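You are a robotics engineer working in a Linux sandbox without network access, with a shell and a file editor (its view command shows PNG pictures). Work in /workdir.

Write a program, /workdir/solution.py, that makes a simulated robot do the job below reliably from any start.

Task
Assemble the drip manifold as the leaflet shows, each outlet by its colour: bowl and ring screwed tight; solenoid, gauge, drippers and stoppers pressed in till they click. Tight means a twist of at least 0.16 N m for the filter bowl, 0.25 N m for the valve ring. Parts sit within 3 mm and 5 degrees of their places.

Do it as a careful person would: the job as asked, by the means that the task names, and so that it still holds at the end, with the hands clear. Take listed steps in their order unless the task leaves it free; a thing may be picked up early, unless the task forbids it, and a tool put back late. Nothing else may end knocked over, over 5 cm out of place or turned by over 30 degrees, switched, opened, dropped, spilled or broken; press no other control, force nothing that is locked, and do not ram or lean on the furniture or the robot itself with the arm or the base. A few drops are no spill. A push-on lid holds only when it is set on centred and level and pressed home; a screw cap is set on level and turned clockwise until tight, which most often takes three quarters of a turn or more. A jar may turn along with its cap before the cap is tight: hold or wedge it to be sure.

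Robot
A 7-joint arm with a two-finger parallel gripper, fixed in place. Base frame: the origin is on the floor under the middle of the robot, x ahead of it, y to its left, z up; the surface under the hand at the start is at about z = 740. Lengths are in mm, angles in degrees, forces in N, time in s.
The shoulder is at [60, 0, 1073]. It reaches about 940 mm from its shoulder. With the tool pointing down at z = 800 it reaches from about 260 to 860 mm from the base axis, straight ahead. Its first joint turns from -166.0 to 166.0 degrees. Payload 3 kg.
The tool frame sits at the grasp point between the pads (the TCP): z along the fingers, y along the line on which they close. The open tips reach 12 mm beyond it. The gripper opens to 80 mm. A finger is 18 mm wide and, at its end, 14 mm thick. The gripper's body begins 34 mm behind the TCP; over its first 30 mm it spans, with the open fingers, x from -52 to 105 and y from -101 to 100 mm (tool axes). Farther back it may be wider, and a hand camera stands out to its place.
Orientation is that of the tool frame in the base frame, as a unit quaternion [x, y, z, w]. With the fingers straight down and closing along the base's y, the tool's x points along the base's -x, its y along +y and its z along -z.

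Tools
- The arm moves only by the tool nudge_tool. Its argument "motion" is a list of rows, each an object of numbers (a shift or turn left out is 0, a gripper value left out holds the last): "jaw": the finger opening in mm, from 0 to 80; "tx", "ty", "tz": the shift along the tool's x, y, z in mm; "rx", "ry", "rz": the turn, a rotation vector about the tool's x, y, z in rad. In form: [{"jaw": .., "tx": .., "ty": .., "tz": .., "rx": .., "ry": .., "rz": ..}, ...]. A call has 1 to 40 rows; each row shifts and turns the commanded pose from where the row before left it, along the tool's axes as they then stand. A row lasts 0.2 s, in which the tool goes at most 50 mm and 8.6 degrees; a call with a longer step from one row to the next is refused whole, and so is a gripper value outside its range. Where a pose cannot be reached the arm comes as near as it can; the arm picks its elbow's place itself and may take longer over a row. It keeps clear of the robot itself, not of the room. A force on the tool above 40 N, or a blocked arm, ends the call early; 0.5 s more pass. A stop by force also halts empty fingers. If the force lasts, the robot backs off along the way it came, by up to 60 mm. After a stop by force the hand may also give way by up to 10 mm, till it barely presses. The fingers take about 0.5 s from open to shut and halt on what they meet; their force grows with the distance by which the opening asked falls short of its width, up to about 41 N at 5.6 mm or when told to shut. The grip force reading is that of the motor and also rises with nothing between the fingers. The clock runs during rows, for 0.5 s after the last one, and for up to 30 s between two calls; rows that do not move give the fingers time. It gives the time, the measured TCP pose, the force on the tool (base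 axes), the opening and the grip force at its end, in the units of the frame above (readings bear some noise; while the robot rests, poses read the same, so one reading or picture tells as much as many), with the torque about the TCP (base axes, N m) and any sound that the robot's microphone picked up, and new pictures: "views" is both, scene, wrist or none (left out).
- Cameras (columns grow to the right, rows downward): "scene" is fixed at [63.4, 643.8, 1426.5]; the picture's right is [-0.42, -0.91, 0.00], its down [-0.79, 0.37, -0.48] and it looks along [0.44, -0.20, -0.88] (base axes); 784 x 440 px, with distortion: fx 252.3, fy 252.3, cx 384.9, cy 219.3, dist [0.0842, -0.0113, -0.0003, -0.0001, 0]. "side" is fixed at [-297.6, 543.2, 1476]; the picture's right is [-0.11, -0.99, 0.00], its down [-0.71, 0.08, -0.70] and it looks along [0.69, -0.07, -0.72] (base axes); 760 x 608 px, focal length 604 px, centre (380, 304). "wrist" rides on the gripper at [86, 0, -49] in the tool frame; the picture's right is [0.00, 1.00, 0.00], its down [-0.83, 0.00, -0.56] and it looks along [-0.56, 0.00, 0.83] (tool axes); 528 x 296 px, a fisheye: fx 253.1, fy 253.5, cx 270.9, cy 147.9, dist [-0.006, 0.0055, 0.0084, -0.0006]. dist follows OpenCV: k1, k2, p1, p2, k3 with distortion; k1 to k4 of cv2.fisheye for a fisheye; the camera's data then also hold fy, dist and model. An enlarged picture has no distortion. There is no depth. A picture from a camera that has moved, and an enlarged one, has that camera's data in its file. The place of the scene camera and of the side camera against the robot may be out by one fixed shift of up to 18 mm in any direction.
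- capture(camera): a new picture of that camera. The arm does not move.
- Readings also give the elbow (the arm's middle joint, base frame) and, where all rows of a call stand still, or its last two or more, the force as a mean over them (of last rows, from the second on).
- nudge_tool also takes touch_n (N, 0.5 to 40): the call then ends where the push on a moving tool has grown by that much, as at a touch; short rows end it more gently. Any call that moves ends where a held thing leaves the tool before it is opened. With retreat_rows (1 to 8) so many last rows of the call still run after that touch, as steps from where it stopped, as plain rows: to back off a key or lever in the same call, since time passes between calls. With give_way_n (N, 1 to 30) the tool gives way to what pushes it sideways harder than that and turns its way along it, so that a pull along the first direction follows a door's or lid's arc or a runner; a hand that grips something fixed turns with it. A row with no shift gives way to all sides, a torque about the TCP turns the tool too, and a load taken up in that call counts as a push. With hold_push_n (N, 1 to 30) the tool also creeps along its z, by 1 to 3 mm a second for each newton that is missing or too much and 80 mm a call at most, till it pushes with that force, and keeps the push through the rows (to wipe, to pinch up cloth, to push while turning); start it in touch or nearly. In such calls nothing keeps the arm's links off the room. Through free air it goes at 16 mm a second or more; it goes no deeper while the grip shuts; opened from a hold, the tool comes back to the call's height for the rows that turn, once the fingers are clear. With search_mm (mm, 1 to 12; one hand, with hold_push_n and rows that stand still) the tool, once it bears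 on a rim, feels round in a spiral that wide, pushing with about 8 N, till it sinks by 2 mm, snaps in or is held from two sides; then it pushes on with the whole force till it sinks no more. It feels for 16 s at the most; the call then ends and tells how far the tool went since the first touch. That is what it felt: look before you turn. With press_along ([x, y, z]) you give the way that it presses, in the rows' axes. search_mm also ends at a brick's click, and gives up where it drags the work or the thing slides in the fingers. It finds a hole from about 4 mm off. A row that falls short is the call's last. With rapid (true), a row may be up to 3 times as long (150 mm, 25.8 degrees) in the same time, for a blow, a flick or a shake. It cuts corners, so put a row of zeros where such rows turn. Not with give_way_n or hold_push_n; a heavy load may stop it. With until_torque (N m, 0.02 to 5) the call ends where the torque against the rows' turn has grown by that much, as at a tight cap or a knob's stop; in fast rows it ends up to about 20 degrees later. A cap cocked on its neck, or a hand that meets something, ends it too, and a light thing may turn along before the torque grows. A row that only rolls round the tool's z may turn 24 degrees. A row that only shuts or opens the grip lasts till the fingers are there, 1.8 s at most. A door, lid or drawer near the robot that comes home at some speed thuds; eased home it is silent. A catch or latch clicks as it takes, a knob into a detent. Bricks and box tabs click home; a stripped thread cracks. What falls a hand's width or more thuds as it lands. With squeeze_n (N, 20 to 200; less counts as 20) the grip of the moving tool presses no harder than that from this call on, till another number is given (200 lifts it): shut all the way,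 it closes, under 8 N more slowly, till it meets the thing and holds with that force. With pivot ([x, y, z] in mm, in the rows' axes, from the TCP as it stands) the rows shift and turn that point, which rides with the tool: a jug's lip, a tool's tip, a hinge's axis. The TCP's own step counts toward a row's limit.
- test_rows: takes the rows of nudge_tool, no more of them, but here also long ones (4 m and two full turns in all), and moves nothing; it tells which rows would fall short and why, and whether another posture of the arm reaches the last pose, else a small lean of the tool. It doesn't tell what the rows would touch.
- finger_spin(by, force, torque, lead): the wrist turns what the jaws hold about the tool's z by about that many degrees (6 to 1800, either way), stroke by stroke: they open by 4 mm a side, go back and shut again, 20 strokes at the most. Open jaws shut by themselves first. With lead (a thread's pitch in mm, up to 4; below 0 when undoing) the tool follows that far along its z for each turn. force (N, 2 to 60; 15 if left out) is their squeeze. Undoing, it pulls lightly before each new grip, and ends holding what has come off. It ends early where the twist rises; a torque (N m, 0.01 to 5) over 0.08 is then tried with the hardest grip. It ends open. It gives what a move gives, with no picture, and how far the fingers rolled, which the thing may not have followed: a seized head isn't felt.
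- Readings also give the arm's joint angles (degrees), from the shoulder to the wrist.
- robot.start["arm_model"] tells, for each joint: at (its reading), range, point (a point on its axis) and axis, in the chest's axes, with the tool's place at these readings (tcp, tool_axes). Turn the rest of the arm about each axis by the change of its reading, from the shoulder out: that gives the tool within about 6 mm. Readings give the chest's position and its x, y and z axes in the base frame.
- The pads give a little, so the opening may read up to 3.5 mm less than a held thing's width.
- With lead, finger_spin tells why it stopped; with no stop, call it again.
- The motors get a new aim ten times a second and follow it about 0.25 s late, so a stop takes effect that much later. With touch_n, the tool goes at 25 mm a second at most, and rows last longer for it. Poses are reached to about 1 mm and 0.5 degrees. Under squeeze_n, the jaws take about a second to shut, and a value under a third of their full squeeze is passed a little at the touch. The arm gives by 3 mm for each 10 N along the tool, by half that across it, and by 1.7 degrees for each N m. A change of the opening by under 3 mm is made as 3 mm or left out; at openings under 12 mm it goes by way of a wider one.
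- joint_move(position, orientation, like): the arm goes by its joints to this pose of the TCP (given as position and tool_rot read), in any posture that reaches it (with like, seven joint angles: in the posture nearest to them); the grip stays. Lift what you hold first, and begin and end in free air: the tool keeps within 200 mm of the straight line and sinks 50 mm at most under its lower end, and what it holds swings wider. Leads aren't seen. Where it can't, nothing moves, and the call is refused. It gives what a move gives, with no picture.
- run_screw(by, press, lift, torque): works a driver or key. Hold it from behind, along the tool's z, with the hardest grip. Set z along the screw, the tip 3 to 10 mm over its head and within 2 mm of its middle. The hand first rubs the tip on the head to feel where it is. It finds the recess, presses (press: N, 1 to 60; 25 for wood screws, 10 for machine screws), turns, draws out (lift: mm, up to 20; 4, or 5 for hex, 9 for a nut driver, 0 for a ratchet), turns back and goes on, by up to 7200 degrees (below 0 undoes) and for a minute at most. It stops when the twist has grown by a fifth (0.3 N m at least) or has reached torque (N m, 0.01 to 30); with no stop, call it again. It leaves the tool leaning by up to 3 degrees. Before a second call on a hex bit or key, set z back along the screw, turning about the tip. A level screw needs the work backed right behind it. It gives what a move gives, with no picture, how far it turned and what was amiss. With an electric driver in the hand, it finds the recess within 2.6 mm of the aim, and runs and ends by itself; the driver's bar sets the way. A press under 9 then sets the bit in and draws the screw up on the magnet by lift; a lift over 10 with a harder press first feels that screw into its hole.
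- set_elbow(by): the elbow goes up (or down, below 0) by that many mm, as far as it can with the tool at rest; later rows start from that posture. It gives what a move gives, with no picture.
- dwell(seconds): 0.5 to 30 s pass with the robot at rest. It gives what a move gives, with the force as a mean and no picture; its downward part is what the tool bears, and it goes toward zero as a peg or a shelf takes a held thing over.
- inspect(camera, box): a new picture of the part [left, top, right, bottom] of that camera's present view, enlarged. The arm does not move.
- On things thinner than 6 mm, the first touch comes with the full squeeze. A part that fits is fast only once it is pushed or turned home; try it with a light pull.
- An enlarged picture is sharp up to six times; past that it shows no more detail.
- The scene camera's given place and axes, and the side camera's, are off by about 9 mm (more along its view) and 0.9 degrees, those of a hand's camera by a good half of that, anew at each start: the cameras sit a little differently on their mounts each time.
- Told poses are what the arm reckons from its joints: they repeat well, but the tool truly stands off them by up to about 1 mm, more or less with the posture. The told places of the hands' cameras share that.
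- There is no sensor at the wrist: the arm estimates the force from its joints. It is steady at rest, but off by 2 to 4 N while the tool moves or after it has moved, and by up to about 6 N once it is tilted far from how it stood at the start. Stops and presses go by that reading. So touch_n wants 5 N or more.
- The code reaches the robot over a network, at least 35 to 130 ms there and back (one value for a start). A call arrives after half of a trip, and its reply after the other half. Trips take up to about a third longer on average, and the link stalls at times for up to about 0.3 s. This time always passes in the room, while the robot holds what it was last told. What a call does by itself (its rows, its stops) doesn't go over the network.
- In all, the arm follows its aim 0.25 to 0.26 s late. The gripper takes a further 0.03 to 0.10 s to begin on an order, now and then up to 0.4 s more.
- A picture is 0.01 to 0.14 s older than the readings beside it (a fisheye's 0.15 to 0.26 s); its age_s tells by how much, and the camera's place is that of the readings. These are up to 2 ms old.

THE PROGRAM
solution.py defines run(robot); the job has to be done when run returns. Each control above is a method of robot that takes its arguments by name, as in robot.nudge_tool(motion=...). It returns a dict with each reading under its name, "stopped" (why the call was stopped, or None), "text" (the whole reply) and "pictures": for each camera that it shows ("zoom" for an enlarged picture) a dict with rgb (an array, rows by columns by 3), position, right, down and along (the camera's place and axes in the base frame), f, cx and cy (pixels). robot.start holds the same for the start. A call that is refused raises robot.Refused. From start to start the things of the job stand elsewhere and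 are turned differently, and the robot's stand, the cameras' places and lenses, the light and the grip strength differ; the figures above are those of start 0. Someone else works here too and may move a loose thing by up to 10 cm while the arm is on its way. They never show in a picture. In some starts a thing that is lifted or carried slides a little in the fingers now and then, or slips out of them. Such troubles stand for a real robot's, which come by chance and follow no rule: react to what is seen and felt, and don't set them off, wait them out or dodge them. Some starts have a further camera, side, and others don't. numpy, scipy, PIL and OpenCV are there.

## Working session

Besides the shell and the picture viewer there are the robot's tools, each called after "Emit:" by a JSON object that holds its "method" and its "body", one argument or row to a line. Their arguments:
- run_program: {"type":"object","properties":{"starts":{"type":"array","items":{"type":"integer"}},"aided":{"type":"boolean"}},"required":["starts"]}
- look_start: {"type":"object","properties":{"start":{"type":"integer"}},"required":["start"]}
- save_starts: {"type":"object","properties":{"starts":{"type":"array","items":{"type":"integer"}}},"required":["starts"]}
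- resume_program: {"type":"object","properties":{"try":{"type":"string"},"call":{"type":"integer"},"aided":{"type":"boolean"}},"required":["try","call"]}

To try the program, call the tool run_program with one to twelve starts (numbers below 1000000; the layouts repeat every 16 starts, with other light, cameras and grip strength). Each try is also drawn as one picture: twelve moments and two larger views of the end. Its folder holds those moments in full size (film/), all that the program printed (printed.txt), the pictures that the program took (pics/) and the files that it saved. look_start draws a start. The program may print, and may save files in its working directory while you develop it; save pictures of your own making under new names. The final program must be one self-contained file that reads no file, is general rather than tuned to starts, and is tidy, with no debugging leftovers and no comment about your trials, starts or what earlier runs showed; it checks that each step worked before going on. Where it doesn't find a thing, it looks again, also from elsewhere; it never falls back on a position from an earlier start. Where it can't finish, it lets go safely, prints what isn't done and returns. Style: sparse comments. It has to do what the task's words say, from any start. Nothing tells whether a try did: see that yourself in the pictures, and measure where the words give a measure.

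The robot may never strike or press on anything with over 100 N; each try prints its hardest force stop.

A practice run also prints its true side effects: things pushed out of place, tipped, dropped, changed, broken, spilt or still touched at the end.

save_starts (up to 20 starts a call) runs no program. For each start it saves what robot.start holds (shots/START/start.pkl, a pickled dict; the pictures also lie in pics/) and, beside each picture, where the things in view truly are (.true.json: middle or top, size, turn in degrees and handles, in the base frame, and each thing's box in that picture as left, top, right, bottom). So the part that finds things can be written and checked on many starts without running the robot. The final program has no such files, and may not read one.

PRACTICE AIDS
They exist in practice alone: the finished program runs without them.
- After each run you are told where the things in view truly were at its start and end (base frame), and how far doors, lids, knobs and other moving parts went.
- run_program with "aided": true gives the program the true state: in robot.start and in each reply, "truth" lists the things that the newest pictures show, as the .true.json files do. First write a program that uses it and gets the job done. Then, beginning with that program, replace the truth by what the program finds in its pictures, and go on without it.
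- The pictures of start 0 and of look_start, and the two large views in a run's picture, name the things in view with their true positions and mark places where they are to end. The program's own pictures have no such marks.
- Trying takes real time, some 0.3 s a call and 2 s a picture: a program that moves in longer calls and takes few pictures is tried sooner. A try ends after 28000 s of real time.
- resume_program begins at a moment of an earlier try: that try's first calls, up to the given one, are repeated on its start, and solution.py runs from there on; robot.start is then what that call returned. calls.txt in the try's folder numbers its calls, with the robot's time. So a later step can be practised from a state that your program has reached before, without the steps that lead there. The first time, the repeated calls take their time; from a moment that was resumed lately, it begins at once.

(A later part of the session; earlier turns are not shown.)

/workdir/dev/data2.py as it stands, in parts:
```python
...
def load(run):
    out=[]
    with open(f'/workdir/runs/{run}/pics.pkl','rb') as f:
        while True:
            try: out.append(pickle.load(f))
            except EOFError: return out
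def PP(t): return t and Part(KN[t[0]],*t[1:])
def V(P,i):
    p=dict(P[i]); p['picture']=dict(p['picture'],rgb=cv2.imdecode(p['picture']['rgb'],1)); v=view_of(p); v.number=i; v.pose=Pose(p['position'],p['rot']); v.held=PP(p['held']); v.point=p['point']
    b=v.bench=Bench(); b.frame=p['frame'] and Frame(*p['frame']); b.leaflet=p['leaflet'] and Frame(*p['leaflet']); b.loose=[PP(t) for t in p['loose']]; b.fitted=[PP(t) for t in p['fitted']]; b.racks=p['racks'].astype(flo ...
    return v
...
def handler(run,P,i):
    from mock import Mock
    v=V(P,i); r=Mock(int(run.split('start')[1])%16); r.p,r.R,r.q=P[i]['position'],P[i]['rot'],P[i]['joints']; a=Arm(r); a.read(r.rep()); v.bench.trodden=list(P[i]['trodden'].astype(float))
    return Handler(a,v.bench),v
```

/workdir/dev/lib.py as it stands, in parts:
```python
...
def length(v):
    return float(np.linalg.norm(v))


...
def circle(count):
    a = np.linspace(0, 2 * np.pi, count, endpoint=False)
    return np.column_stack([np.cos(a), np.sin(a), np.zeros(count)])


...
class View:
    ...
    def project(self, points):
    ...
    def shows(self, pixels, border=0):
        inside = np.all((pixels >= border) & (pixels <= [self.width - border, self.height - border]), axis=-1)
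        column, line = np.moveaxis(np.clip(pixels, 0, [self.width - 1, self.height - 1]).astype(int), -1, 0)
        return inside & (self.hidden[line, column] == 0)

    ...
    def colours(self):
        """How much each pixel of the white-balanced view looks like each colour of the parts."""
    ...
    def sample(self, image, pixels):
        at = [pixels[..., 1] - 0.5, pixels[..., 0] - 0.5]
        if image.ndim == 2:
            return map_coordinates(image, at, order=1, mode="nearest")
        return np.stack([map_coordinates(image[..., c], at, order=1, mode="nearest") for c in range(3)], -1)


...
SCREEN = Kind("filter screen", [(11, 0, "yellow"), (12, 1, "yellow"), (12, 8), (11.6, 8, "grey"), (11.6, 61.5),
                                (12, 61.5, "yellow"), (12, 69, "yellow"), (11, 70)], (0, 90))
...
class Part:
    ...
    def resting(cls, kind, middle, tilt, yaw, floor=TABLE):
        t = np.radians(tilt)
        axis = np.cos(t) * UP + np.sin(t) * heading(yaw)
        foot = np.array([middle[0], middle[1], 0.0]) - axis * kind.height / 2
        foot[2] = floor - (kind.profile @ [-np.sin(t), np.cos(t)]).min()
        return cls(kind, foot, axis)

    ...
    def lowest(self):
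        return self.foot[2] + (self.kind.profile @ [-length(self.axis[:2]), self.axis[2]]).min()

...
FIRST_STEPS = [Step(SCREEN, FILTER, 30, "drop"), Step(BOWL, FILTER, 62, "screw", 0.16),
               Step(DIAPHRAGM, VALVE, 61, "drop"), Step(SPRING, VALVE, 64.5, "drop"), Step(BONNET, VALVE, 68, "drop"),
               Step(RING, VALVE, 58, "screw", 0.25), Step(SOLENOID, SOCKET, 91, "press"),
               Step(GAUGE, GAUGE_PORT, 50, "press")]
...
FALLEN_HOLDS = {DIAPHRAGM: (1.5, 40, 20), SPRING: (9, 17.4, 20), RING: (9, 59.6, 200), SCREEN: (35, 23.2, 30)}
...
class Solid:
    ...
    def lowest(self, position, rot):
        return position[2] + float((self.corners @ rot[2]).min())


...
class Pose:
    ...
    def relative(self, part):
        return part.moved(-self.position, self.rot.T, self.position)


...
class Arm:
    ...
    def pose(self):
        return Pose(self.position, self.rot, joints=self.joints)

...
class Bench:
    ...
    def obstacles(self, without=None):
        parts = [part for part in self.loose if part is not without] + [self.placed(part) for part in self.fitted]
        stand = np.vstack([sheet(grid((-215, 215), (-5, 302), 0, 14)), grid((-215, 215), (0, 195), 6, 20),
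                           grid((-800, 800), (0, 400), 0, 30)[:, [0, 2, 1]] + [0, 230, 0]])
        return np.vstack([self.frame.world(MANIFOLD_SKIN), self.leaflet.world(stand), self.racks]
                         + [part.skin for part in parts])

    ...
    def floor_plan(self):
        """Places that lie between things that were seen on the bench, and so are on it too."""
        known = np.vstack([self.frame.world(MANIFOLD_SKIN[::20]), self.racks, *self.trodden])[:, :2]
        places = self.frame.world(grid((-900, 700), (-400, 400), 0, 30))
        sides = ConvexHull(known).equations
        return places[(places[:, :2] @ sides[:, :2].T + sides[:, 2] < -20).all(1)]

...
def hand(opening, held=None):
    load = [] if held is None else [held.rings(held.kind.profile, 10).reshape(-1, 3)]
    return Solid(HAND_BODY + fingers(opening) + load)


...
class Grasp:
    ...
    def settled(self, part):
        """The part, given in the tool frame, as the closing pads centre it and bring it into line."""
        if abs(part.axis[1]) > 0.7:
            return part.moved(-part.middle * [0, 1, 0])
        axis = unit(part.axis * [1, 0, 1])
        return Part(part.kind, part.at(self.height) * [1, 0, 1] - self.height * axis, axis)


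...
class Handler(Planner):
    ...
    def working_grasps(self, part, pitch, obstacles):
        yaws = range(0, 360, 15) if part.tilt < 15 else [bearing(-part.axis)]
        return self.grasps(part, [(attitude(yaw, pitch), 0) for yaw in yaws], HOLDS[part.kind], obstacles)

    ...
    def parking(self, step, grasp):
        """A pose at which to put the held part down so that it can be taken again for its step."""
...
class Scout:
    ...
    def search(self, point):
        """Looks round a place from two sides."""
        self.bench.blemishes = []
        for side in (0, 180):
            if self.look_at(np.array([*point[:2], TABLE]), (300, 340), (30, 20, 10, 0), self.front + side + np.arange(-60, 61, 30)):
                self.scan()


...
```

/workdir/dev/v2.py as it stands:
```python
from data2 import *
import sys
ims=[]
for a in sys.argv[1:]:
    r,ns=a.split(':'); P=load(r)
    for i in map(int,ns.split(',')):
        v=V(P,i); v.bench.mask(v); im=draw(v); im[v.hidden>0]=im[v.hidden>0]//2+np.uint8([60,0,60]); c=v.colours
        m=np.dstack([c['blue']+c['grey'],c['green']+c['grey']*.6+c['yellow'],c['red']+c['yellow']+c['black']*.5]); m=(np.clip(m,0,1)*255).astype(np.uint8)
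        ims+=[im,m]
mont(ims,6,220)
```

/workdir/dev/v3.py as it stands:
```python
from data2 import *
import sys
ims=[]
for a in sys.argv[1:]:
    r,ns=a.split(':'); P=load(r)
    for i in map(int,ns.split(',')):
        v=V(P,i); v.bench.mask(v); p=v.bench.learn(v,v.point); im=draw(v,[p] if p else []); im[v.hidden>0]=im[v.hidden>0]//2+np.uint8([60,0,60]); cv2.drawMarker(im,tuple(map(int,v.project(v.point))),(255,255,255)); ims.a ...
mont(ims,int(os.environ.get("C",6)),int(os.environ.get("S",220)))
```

```bash
cd /workdir/runs; sed -n '/^== diaphragm/,$p' 018_start70/log.txt | grep -v "sink\|turned\|screw from\|\] \[\] " | cut -c1-150 | uniq | sed -n '9,40p'; echo; echo '#### 77'; sed -n '/^== /,$p' 018_start77/log.txt | grep -v "sink\|turned\|screw from\|learn" | cut -c1-150 | uniq | sed -n '13,44p'; echo '#### 74';  sed -n '/^== /,/== red/p' 018_start74/log.txt | grep "^==\|TROUBLE\|WRONG\|parked\|pick\|SEARCH\|twists\|CALL" | grep -v "TEST\|thud" | cut -c1-130
```

```text
    WRONG? diaphragm 0 [('valve diaphragm', 180)] 125
 pick diaphragm [-242.7  116.     9. ] tilt 0 pitch 0 cost 0.3 t 414.0
    learn [-255.  126.] [('diaphragm', 0, 0.59), ('diaphragm', 135, 0.54), ('red dripper', 90, 0.39)] 133
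    WRONG? diaphragm 0 [('valve diaphragm', 180)] 133
    learn [-243.  116.] [('diaphragm', 0, 0.59), ('diaphragm', 135, 0.49), ('red dripper', 90, 0.38)] 134
    WRONG? diaphragm 0 [('valve diaphragm', 180)] 134
  TROUBLE the diaphragm isn't where it was t 418.7
 pick diaphragm [-249.1  121.9    9. ] tilt 0 pitch 0 cost 0.3 t 423.1
    learn [-230.  120.] [('diaphragm', 0, 0.58), ('diaphragm', 135, 0.5), ('red dripper', 90, 0.37)] 137
    WRONG? diaphragm 0 [('valve diaphragm', 180)] 137
    learn [-249.  122.] [('diaphragm', 0, 0.62), ('diaphragm', 135, 0.47), ('red dripper', 90, 0.36)] 138
    WRONG? diaphragm 0 [('valve diaphragm', 180)] 138
  TROUBLE the diaphragm isn't where it was t 427.7
 pick diaphragm [-234.8  123.6    9. ] tilt 0 pitch 0 cost 0.3 t 432.1
    learn [-255.  118.] [('diaphragm', 0, 0.58), ('diaphragm', 135, 0.53), ('red dripper', 90, 0.36)] 140
    WRONG? diaphragm 0 [('valve diaphragm', 180)] 140
    learn [-235.  124.] [('diaphragm', 0, 0.59), ('diaphragm', 135, 0.51), ('red dripper', 90, 0.35)] 141
    WRONG? diaphragm 0 [('valve diaphragm', 180)] 141
  TROUBLE the diaphragm isn't where it was t 436.2
 pick diaphragm [-246.6  123.     9. ] tilt 0 pitch 0 cost 0.7 t 440.2
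    learn [-241.  104.] [('diaphragm', 0, 0.61), ('diaphragm', 135, 0.47), ('red dripper', 0, 0.36)] 143
    WRONG? diaphragm 0 [('valve diaphragm', 180)] 143
    learn [-247.  123.] [('diaphragm', 0, 0.61), ('diaphragm', 135, 0.45), ('red dripper', 90, 0.34)] 145
    WRONG? diaphragm 0 [('valve diaphragm', 180)] 145
  TROUBLE the diaphragm isn't where it was t 447.4
 pick diaphragm [-244.6  102.8    9. ] tilt 0 pitch 0 cost 0.4 t 451.8
    learn [-233.  123.] [('diaphragm', 0, 0.58), ('diaphragm', 135, 0.54), ('red dripper', 90, 0.35)] 148
    WRONG? diaphragm 0 [('valve diaphragm', 180)] 148
    learn [-245.  103.] [('diaphragm', 0, 0.59), ('diaphragm', 135, 0.54), ('red dripper', 90, 0.31)] 149
    WRONG? diaphragm 0 [('valve diaphragm', 180)] 149
  TROUBLE the diaphragm isn't where it was t 455.6
 pick diaphragm [-237.4  109.9    9. ] tilt 0 pitch 0 cost 3.1 t 459.8

#### 77
  parked [  47.9 -192.9   13.2] tilt 90
 pick filter screen [  50.2 -193.5   12.2] tilt 90 pitch 45 cost 2.6 t 139.8
  seen [-0.3 -0.4 -0.3] 0.2
  in hand [39.8  0.  46.7] w 23.1 72
  track [1.2 0.2 1.8] score 0.12/0.11 n399 73
  port [-6. -6.  0.] score 0.00 0 1 74
realign [ 0.3 -0.  -0. ] 0.041810896244555806 0.3231930732727051 112 75
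manifold (Frame(x=np.float64(461.7513799404303), y=np.float64(379.8582593954806), yaw=315, z=740.0), 0.7442541122436523)
realign [ 3.3  5.5 -0.1] 0.06264814647988715 0.5823752085367838 177 77
  TROUBLE the port isn't where it was t 174.6
  track [0.8 0.4 2.2] score 0.13/0.12 n399 78
  port [-6. -6.  0.] score 0.00 0 1 79
realign [ 0.2 -0.5 -0.1] 0.09425725887518865 0.3219797948807005 114 80
manifold (Frame(x=np.float64(466.81053513973563), y=np.float64(375.8452501668127), yaw=315, z=740.0), 0.7436320185661316)
realign [-3.1  4.7  0. ] 0.11598352734699802 0.571495532989502 155 82
  TROUBLE the port isn't where it was t 193.5
  track [ 0.2  0.4 -2.2] score 0.11/0.10 n399 83
  port [-6. -6.  0.] score 0.00 0 1 84
realign [ 0.1 -0.1 -0.1] -0.013071756733609163 0.32335615158081055 109 85
manifold (Frame(x=np.float64(465.09483259426145), y=np.float64(374.9986174921906), yaw=315, z=740.0), 0.7437217235565186)
realign [-2.5  6.6 -0. ] 0.06096435230369934 0.4291857083638509 139 87
  TROUBLE the port isn't where it was t 212.1
  track [0.6 0.8 0. ] score 0.14/0.14 n399 88
  port [-6. -6.  0.] score 0.00 0 1 89
realign [-0.1 -0.3  0.1] 0.0640310654812879 0.3166922993130154 98 90
manifold (Frame(x=np.float64(465.6673026143816), y=np.float64(375.54198692940724), yaw=315, z=740.0), 0.7447314262390137)
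realign [-2.5  5.6 -0. ] 0.12198456902473254 0.4125516222393702 119 92
manifold (Frame(x=np.float64(465.5066410954355), y=np.float64(375.4343464736685), yaw=315, z=740.0), 0.7509819269180298)
realign [-2.5  5.6 -0.1] 0.13201098476889683 0.4149699548691038 121 94
  TROUBLE the manifold's ports can't be made out t 237.9
  track [ 0.6  0.4 -0.2] score 0.14/0.13 n399 95
  port [-6. -6.  0.] score 0.00 0 1 96
#### 74
== filter screen t 52.5
 pick filter screen [-385.6   17.    35. ] tilt 0 pitch 0 cost 0.1 t 52.5
 pick filter screen [-406.9    5.3   12. ] tilt 90 pitch 0 cost 1.1 t 85.8
  TROUBLE the filter screen isn't where it was t 90.0
 pick filter screen [-406.5    5.    12.2] tilt 90 pitch 0 cost 1.3 t 94.2
  parked [-336.9 -133.6   13.2] tilt 91
 pick filter screen [-336.6 -132.7   12.1] tilt 89 pitch 0 cost 0.1 t 131.6
  TROUBLE the filter screen isn't where it was t 135.2
 pick filter screen [-336.6 -132.7   12.1] tilt 91 pitch 45 cost 1.6 t 139.2
  TROUBLE the filter screen isn't where it was t 144.8
 pick filter screen [-336.8 -132.4   11.8] tilt 90 pitch 0 cost 0.2 t 149.2
  TROUBLE the filter screen isn't where it was t 155.1
 pick filter screen [-336.3 -132.1   12.1] tilt 90 pitch 45 cost 4.7 t 159.5
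  TROUBLE the filter screen isn't where it was t 165.5
 pick filter screen [-336.7 -132.4   11.9] tilt 90 pitch 28 cost 2.2 t 170.0
  TROUBLE the filter screen isn't where it was t 177.8
 pick filter screen [-336.4 -132.7   11.9] tilt 89 pitch 45 cost 7.7 t 182.1
  TROUBLE the port isn't where it was t 216.4
  TROUBLE the port isn't where it was t 234.9
  TROUBLE the port isn't where it was t 254.0
  TROUBLE the port isn't where it was t 272.4
  SEARCH 41.7
== filter bowl t 315.1
 pick filter bowl [-442.4  -70.5   23.5] tilt 0 pitch 0 cost 0.1 t 315.1
    WRONG? filter bowl 0 [('filter bowl', 180)] 114
 pick filter bowl [-541.5  -29.4   23.6] tilt 0 pitch 0 cost 0.6 t 348.9
  TROUBLE the filter bowl isn't where it was t 352.6
 pick filter bowl [-539.4  -29.8   23.4] tilt 180 pitch 53 cost 24.7 t 356.6
    WRONG? filter bowl 0 [('filter bowl', 180)] 122
  TROUBLE the filter bowl isn't where it was t 362.2
 pick filter bowl [-540.1  -28.9   23.7] tilt 0 pitch 0 cost 0.7 t 366.4
  TROUBLE the filter bowl isn't where it was t 371.2
 pick filter bowl [-539.5  -29.6   23.5] tilt 180 pitch 53 cost 24.8 t 375.2
  parked [-426.1  -45.    22.9] tilt 88
 pick filter bowl [-421.8  -46.    22. ] tilt 91 pitch 47 cost 4.2 t 409.7
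  parked [-455.5  -15.2   23.4] tilt 0
 pick filter bowl [-455.1  -15.5   23.5] tilt 0 pitch 0 cost 0.1 t 471.4
   twists [0.21, 0.64, 0.52]
== diaphragm t 584.0
 pick diaphragm [-298.5  106.7    8.8] tilt 1 pitch 0 cost 0.2 t 584.0
 pick diaphragm [-294.4  117.2    8.9] tilt 0 pitch 0 cost 0.9 t 616.7
  SEARCH 4.6
== spring t 656.6
 pick spring [-372.8  131.1    9. ] tilt 0 pitch 0 cost 0.7 t 656.6
 pick spring [-225.    97.6    9. ] tilt 0 pitch 0 cost 0.3 t 698.7
== bonnet t 734.1
 pick bonnet [-193.9 -138.8   16.1] tilt 0 pitch 0 cost 0.3 t 734.1
 pick bonnet [-166.3 -169.2   16.4] tilt 116 pitch 53 cost 13.5 t 765.0
    CALL j 0 t794.2; p: [89.5, 430.9, 826.9]; force: [0.1, 0.7, 1.7]; moment: [0.05, -0.21, 0.04]; width: 0.0; g: 32.3 | the held 
  TROUBLE the arm didn't get there: the held thing left the tool; the commanded pose is now the measured one t 794.2
 pick bonnet [ -92.3 -178.5   16.4] tilt 117 pitch 53 cost 9.9 t 805.8
  parked [-188.9 -162.7   26.1] tilt 21
 pick bonnet [-179.8 -163.3   16. ] tilt 0 pitch 0 cost 0.4 t 846.9
== valve ring t 881.0
 pick valve ring [-445.8 -164.3    9. ] tilt 0 pitch 0 cost 0.1 t 881.0
 pick valve ring [-410.4 -119.6    9. ] tilt 1 pitch 0 cost 0.1 t 916.6
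   twists [0.43, 0.51, 0.4, 0.62, 0.83]
== solenoid t 1064.7
 pick solenoid [366.8  50.3  13.5] tilt 90 pitch 45 cost 1.5 t 1064.7
 pick solenoid [368.5  53.   13.5] tilt 90 pitch 45 cost 4.5 t 1095.3
== gauge t 1146.5
 pick gauge [394.1 -43.   17.4] tilt 2 pitch 0 cost 0.1 t 1146.5
 pick gauge [447.8  -6.9  17.5] tilt 180 pitch 53 cost 24.3 t 1180.1
  parked [404.  -15.6  20.3] tilt 88
    WRONG? black stopper 0 [] 298
 pick gauge [402.6 -11.8  20. ] tilt 91 pitch 0 cost 0.1 t 1241.3
  parked [402.9 -14.8  20.9] tilt 90
 pick gauge [404.5 -15.2  19.9] tilt 91 pitch 45 cost 0.7 t 1273.4
    WRONG? spring 90 [] 329
    WRONG? black stopper 0 [] 333
  TROUBLE the gauge isn't where it was t 1287.2
    WRONG? spring 90 [] 346
    WRONG? spring 90 [] 347
    WRONG? spring 90 [] 368
 pick gauge [404.6 -15.5  20. ] tilt 90 pitch 45 cost 0.7 t 1348.2
    WRONG? black stopper 0 [] 392
  TROUBLE the gauge isn't where it was t 1364.7
    WRONG? spring 90 [] 407
    WRONG? gauge 46 [('pressure gauge', 90)] 413
    WRONG? spring 90 [] 414
 pick gauge [407.8 -21.4  14.9] tilt 46 pitch 0 cost 2.2 t 1398.2
    WRONG? spring 90 [] 423
    WRONG? spring 90 [] 427
    WRONG? spring 90 [] 428
  TROUBLE the gauge isn't where it was t 1420.8
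    WRONG? spring 90 [] 438
    WRONG? spring 90 [] 459
 pick gauge [404.4 -15.3  20. ] tilt 90 pitch 45 cost 3.7 t 1479.5
== green dripper t 1530.4
 pick green dripper [   2.8 -190.2    9.9] tilt 89 pitch 45 cost 2.8 t 1530.4
 pick green dripper [  56.9 -120.9    9.9] tilt 90 pitch 45 cost 3.6 t 1560.4
== red dripper t 1606.6
== blue dripper t 1662.4
 pick blue dripper [  73.6 -184.3   10. ] tilt 91 pitch 45 cost 1.6 t 1662.4
== black stopper t 1712.2
 pick black stopper [ -47.3 -103.4   11.6] tilt 0 pitch 0 cost 0.8 t 1712.2
== red dripper t 1763.8
== blue dripper t 1837.3
 pick blue dripper [213.1 141.9  10. ] tilt 90 pitch 0 cost 0.2 t 1837.3
  parked [403.5 -14.6  10.8] tilt 89
 pick blue dripper [399.3 -16.6   9.9] tilt 89 pitch 45 cost 0.9 t 1866.7
  SEARCH 9.6
== black stopper t 1929.0
 pick black stopper [317.6   3.2  11.6] tilt 0 pitch 0 cost 0.3 t 1929.0
== green dripper t 1974.7
 pick green dripper [261.5  -7.1  10. ] tilt 90 pitch 0 cost 2.5 t 1974.7
  parked [403.5 -14.7  10.5] tilt 89
 pick green dripper [399.1 -16.7   9.9] tilt 89 pitch 45 cost 0.9 t 2000.1
```

```bash
cd /workdir/dev && export OMP_NUM_THREADS=1 OPENBLAS_NUM_THREADS=1; C=5 S=280 python3 v3.py 018_start66:44,47,51,56 018_start77:51,58 018_start70:73,81,125,107
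```

```text
(no output)
```

View /workdir/m0.png

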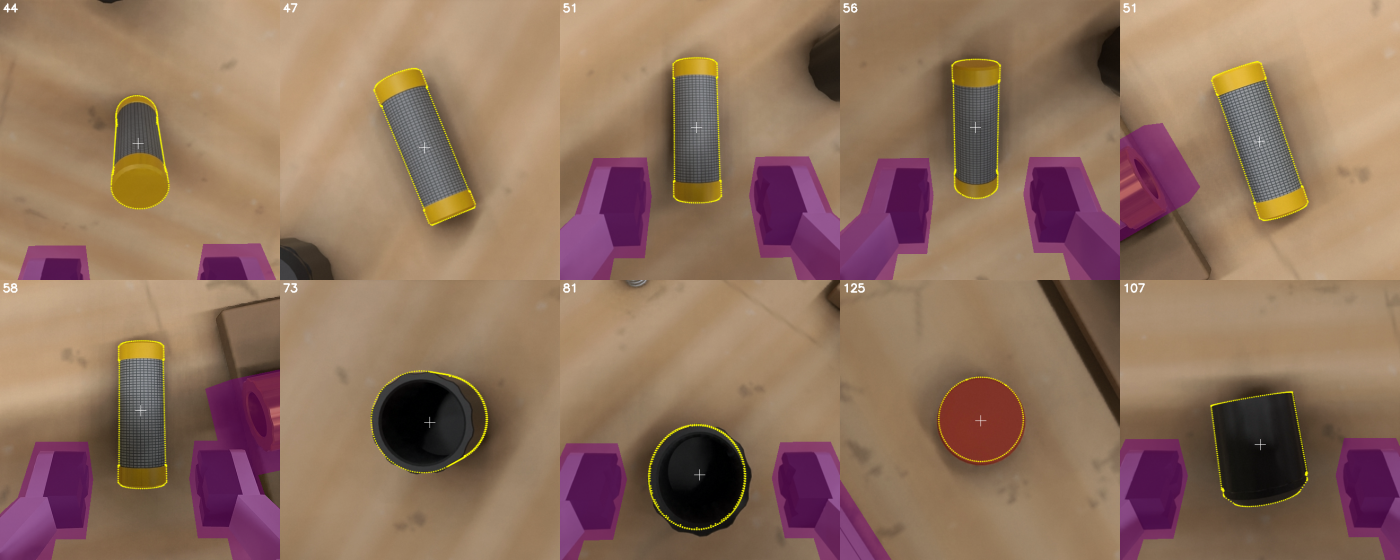

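```bash
cd /workdir/dev && export OMP_NUM_THREADS=1 OPENBLAS_NUM_THREADS=1; grep "learn \[ *40[0-9]\. *-[12]" ../runs/018_start74/log.txt | cut -c1-140 | head -24; cat > t18.py <<'E'
from data2 import *
import glob
P=load('018_start66'); h,v=handler('018_start66',P,62); print(v.bench.frame, len(v.bench.floor_plan()))
part=PP([t for t in P[62]['loose'] if t[0]=='filter screen'][0]); print(part.lowest, part.tilt, h.arm.position, hand(36).lowest(h.arm.position,h.arm.rot))
# shade on the bowl's upper face
for run in sorted(glob.glob('/workdir/runs/01[78]_*')):
    run=run.split('/')[-1]; P=load(run); out=[]
    for i,p in enumerate(P[:130]):
        if 'study' in p['why']:
            for t in p['truth'] or []:
                if t['name']=='filter bowl' and length((np.array(t['centre'])-p['point'])[:2])<15 and t['tilt'] in(0,180) and t['centre'][2]<770:
                    v=V(P,i); c=np.array([*t['centre'][:2],787.]); px=[v.project(c+r*circle(16)) for r in (4,10,19.5)]
                    if v.shows(np.vstack(px)).all(): out.append('%d:'%t['tilt']+'/'.join('%.0f'%(100*np.median(v.sample(v.colours['shade'],u))) for u in px))
    print(run,out[:9])
E
python3 t18.py; python3 - <<'E'
import re,subprocess
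L=[l for l in open('/workdir/runs/018_start74/log.txt') if re.search(r'learn \[ *40\d\. *-[12]',l)]
n=[l.split()[-1] for l in L][:12]; subprocess.run('C=6 S=230 python3 v3.py 018_start74:'+','.join(n),shell=True)
E
```

```text
    learn [404. -16.] [('black stopper', 90, 0.33), ('spring', 90, 0.32), ('black stopper', 90, 0.31)] 294
    learn [403. -12.] [('gauge', 91, 0.61), ('gauge', 91, 0.6), ('gauge', 47, 0.48)] 321
    learn [403. -15.] [('gauge', 91, 0.57), ('gauge', 89, 0.42)] 325
    learn [405. -15.] [('spring', 90, 0.55), ('gauge', 90, 0.49), ('spring', 90, 0.33)] 329
    learn [409. -15.] [('spring', 90, 0.34), ('spring', 90, 0.33)] 332
    learn [406. -16.] [('spring', 90, 0.4), ('spring', 90, 0.39), ('gauge', 90, 0.32)] 351
    learn [403. -19.] [('gauge', 90, 0.55), ('gauge', 47, 0.35)] 372
    learn [405. -16.] [('spring', 90, 0.51), ('gauge', 89, 0.49), ('spring', 90, 0.35)] 388
    learn [409. -14.] [('spring', 90, 0.34), ('spring', 90, 0.34)] 391
    learn [403. -10.] [('spring', 90, 0.56), ('spring', 90, 0.53), ('gauge', 47, 0.52)] 414
    learn [408. -21.] [('spring', 90, 0.55), ('spring', 90, 0.47), ('gauge', 47, 0.43)] 428
    learn [405. -20.] [('spring', 90, 0.35), ('spring', 90, 0.35), ('gauge', 47, 0.27)] 431
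    learn [407. -15.] [('spring', 90, 0.43), ('spring', 90, 0.37), ('gauge', 90, 0.32)] 442
    learn [402. -20.] [('gauge', 90, 0.56), ('gauge', 47, 0.37)] 464
    learn [404. -15.] [('gauge', 89, 0.54), ('spring', 90, 0.38), ('spring', 90, 0.38)] 481
    learn [404. -15.] [('blue dripper', 89, 0.89), ('blue dripper', 90, 0.7)] 544
    learn [403. -15.] [('green dripper', 89, 0.91), ('green dripper', 90, 0.73)] 565
Frame(x=np.float64(538.2337525739849), y=np.float64(381.4688641204154), yaw=np.float64(314.89887532231853), z=np.float64(739.820037152618)) 217
739.9674411448855 89.96486965797126 [213.  693.2 756.1] 741.5599617835669
017_start48 ['0:51/53/32', '0:30/30/70']
017_start49 ['0:46/46/36', '0:29/30/58']
017_start50 ['0:46/45/46', '0:35/35/50']
017_start51 ['0:31/32/45', '0:25/26/54']
017_start52 ['0:49/49/36', '0:48/47/34', '0:36/36/55']
017_start53 ['0:44/44/35', '0:28/28/62']
017_start55 ['0:45/45/44', '0:50/51/32', '0:27/28/44']
017_start56 ['0:32/31/48', '0:25/27/37', '0:36/36/40', '0:28/28/44']
017_start57 ['0:47/48/36', '0:30/30/39']
017_start59 ['0:31/31/40', '0:25/25/63']
017_start60 ['0:38/38/48', '0:38/39/67']
017_start62 ['0:52/52/40', '0:54/55/32', '0:38/37/49']
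018_start66 ['0:45/43/45']
018_start70 ['0:39/38/31', '0:31/33/58', '180:4/5/50', '180:17/7/42', '0:43/43/82', '0:39/38/37']
018_start74 ['0:40/41/37', '0:37/38/52', '180:18/10/38', '180:5/5/39', '180:5/6/52', '180:6/4/30', '180:32/26/45']
018_start77 ['0:46/46/42']
```

View /workdir/m0.png

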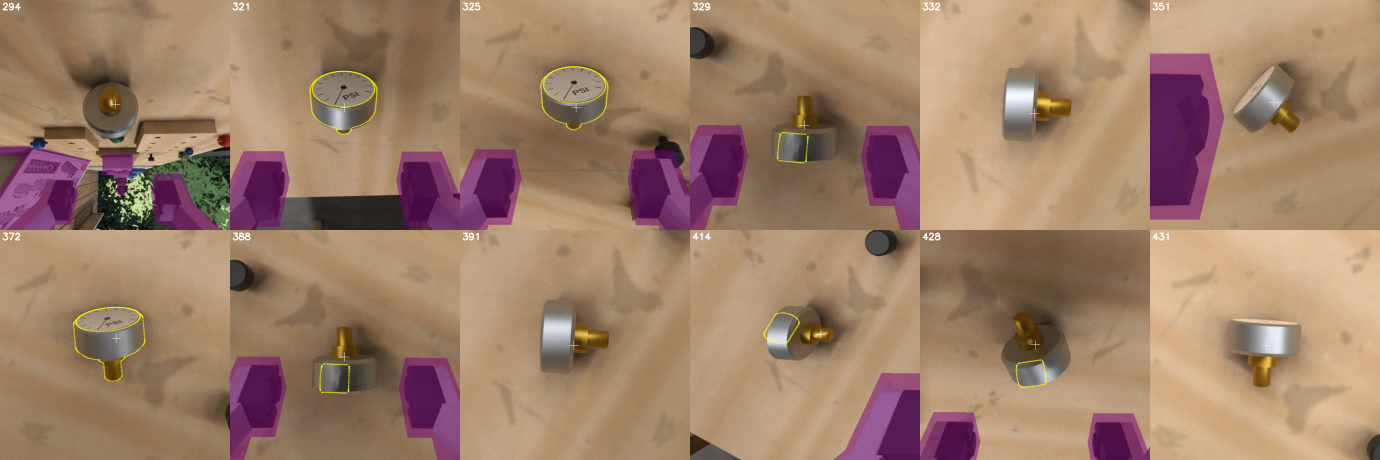

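```bash
cd /workdir/dev && export OMP_NUM_THREADS=1 OPENBLAS_NUM_THREADS=1; cat > t19.py <<'E'
from data2 import *
P=load('018_start66'); h,v=handler('018_start66',P,62); b=v.bench
part=[p for p in b.loose if p.kind is SCREEN][0]; b.loose.remove(part); a=h.arm; a.opening=21.9
g=Grasp(a.pose,*FALLEN_HOLDS[SCREEN]); a.held=g.settled(a.pose.relative(part)); print(a.held.foot,a.held.axis)
for yaw in (0,60,120):
  laid=Part.resting(SCREEN,[300,400],90,yaw+180); print([g.pose.cost for g in h.working_grasps(laid,45,b.obstacles())])
  laid=Part.resting(SCREEN,[450,0],90,yaw+180); print([g.pose.cost for g in h.working_grasps(laid,45,b.obstacles())])
try: print(h.parking(FIRST_STEPS[0],g))
except Trouble as e: print(e)
E
python3 t19.py; python3 v2.py 018_start74:329,332,351,414,428,431
```

```text
[33.2   0.   -7.53] [-0.94 -0.    0.34]
[]
[]
[]
[np.float64(1.2134014839349514)]
[]
[np.float64(0.31715025249558776)]
there is no room to put a part down
```

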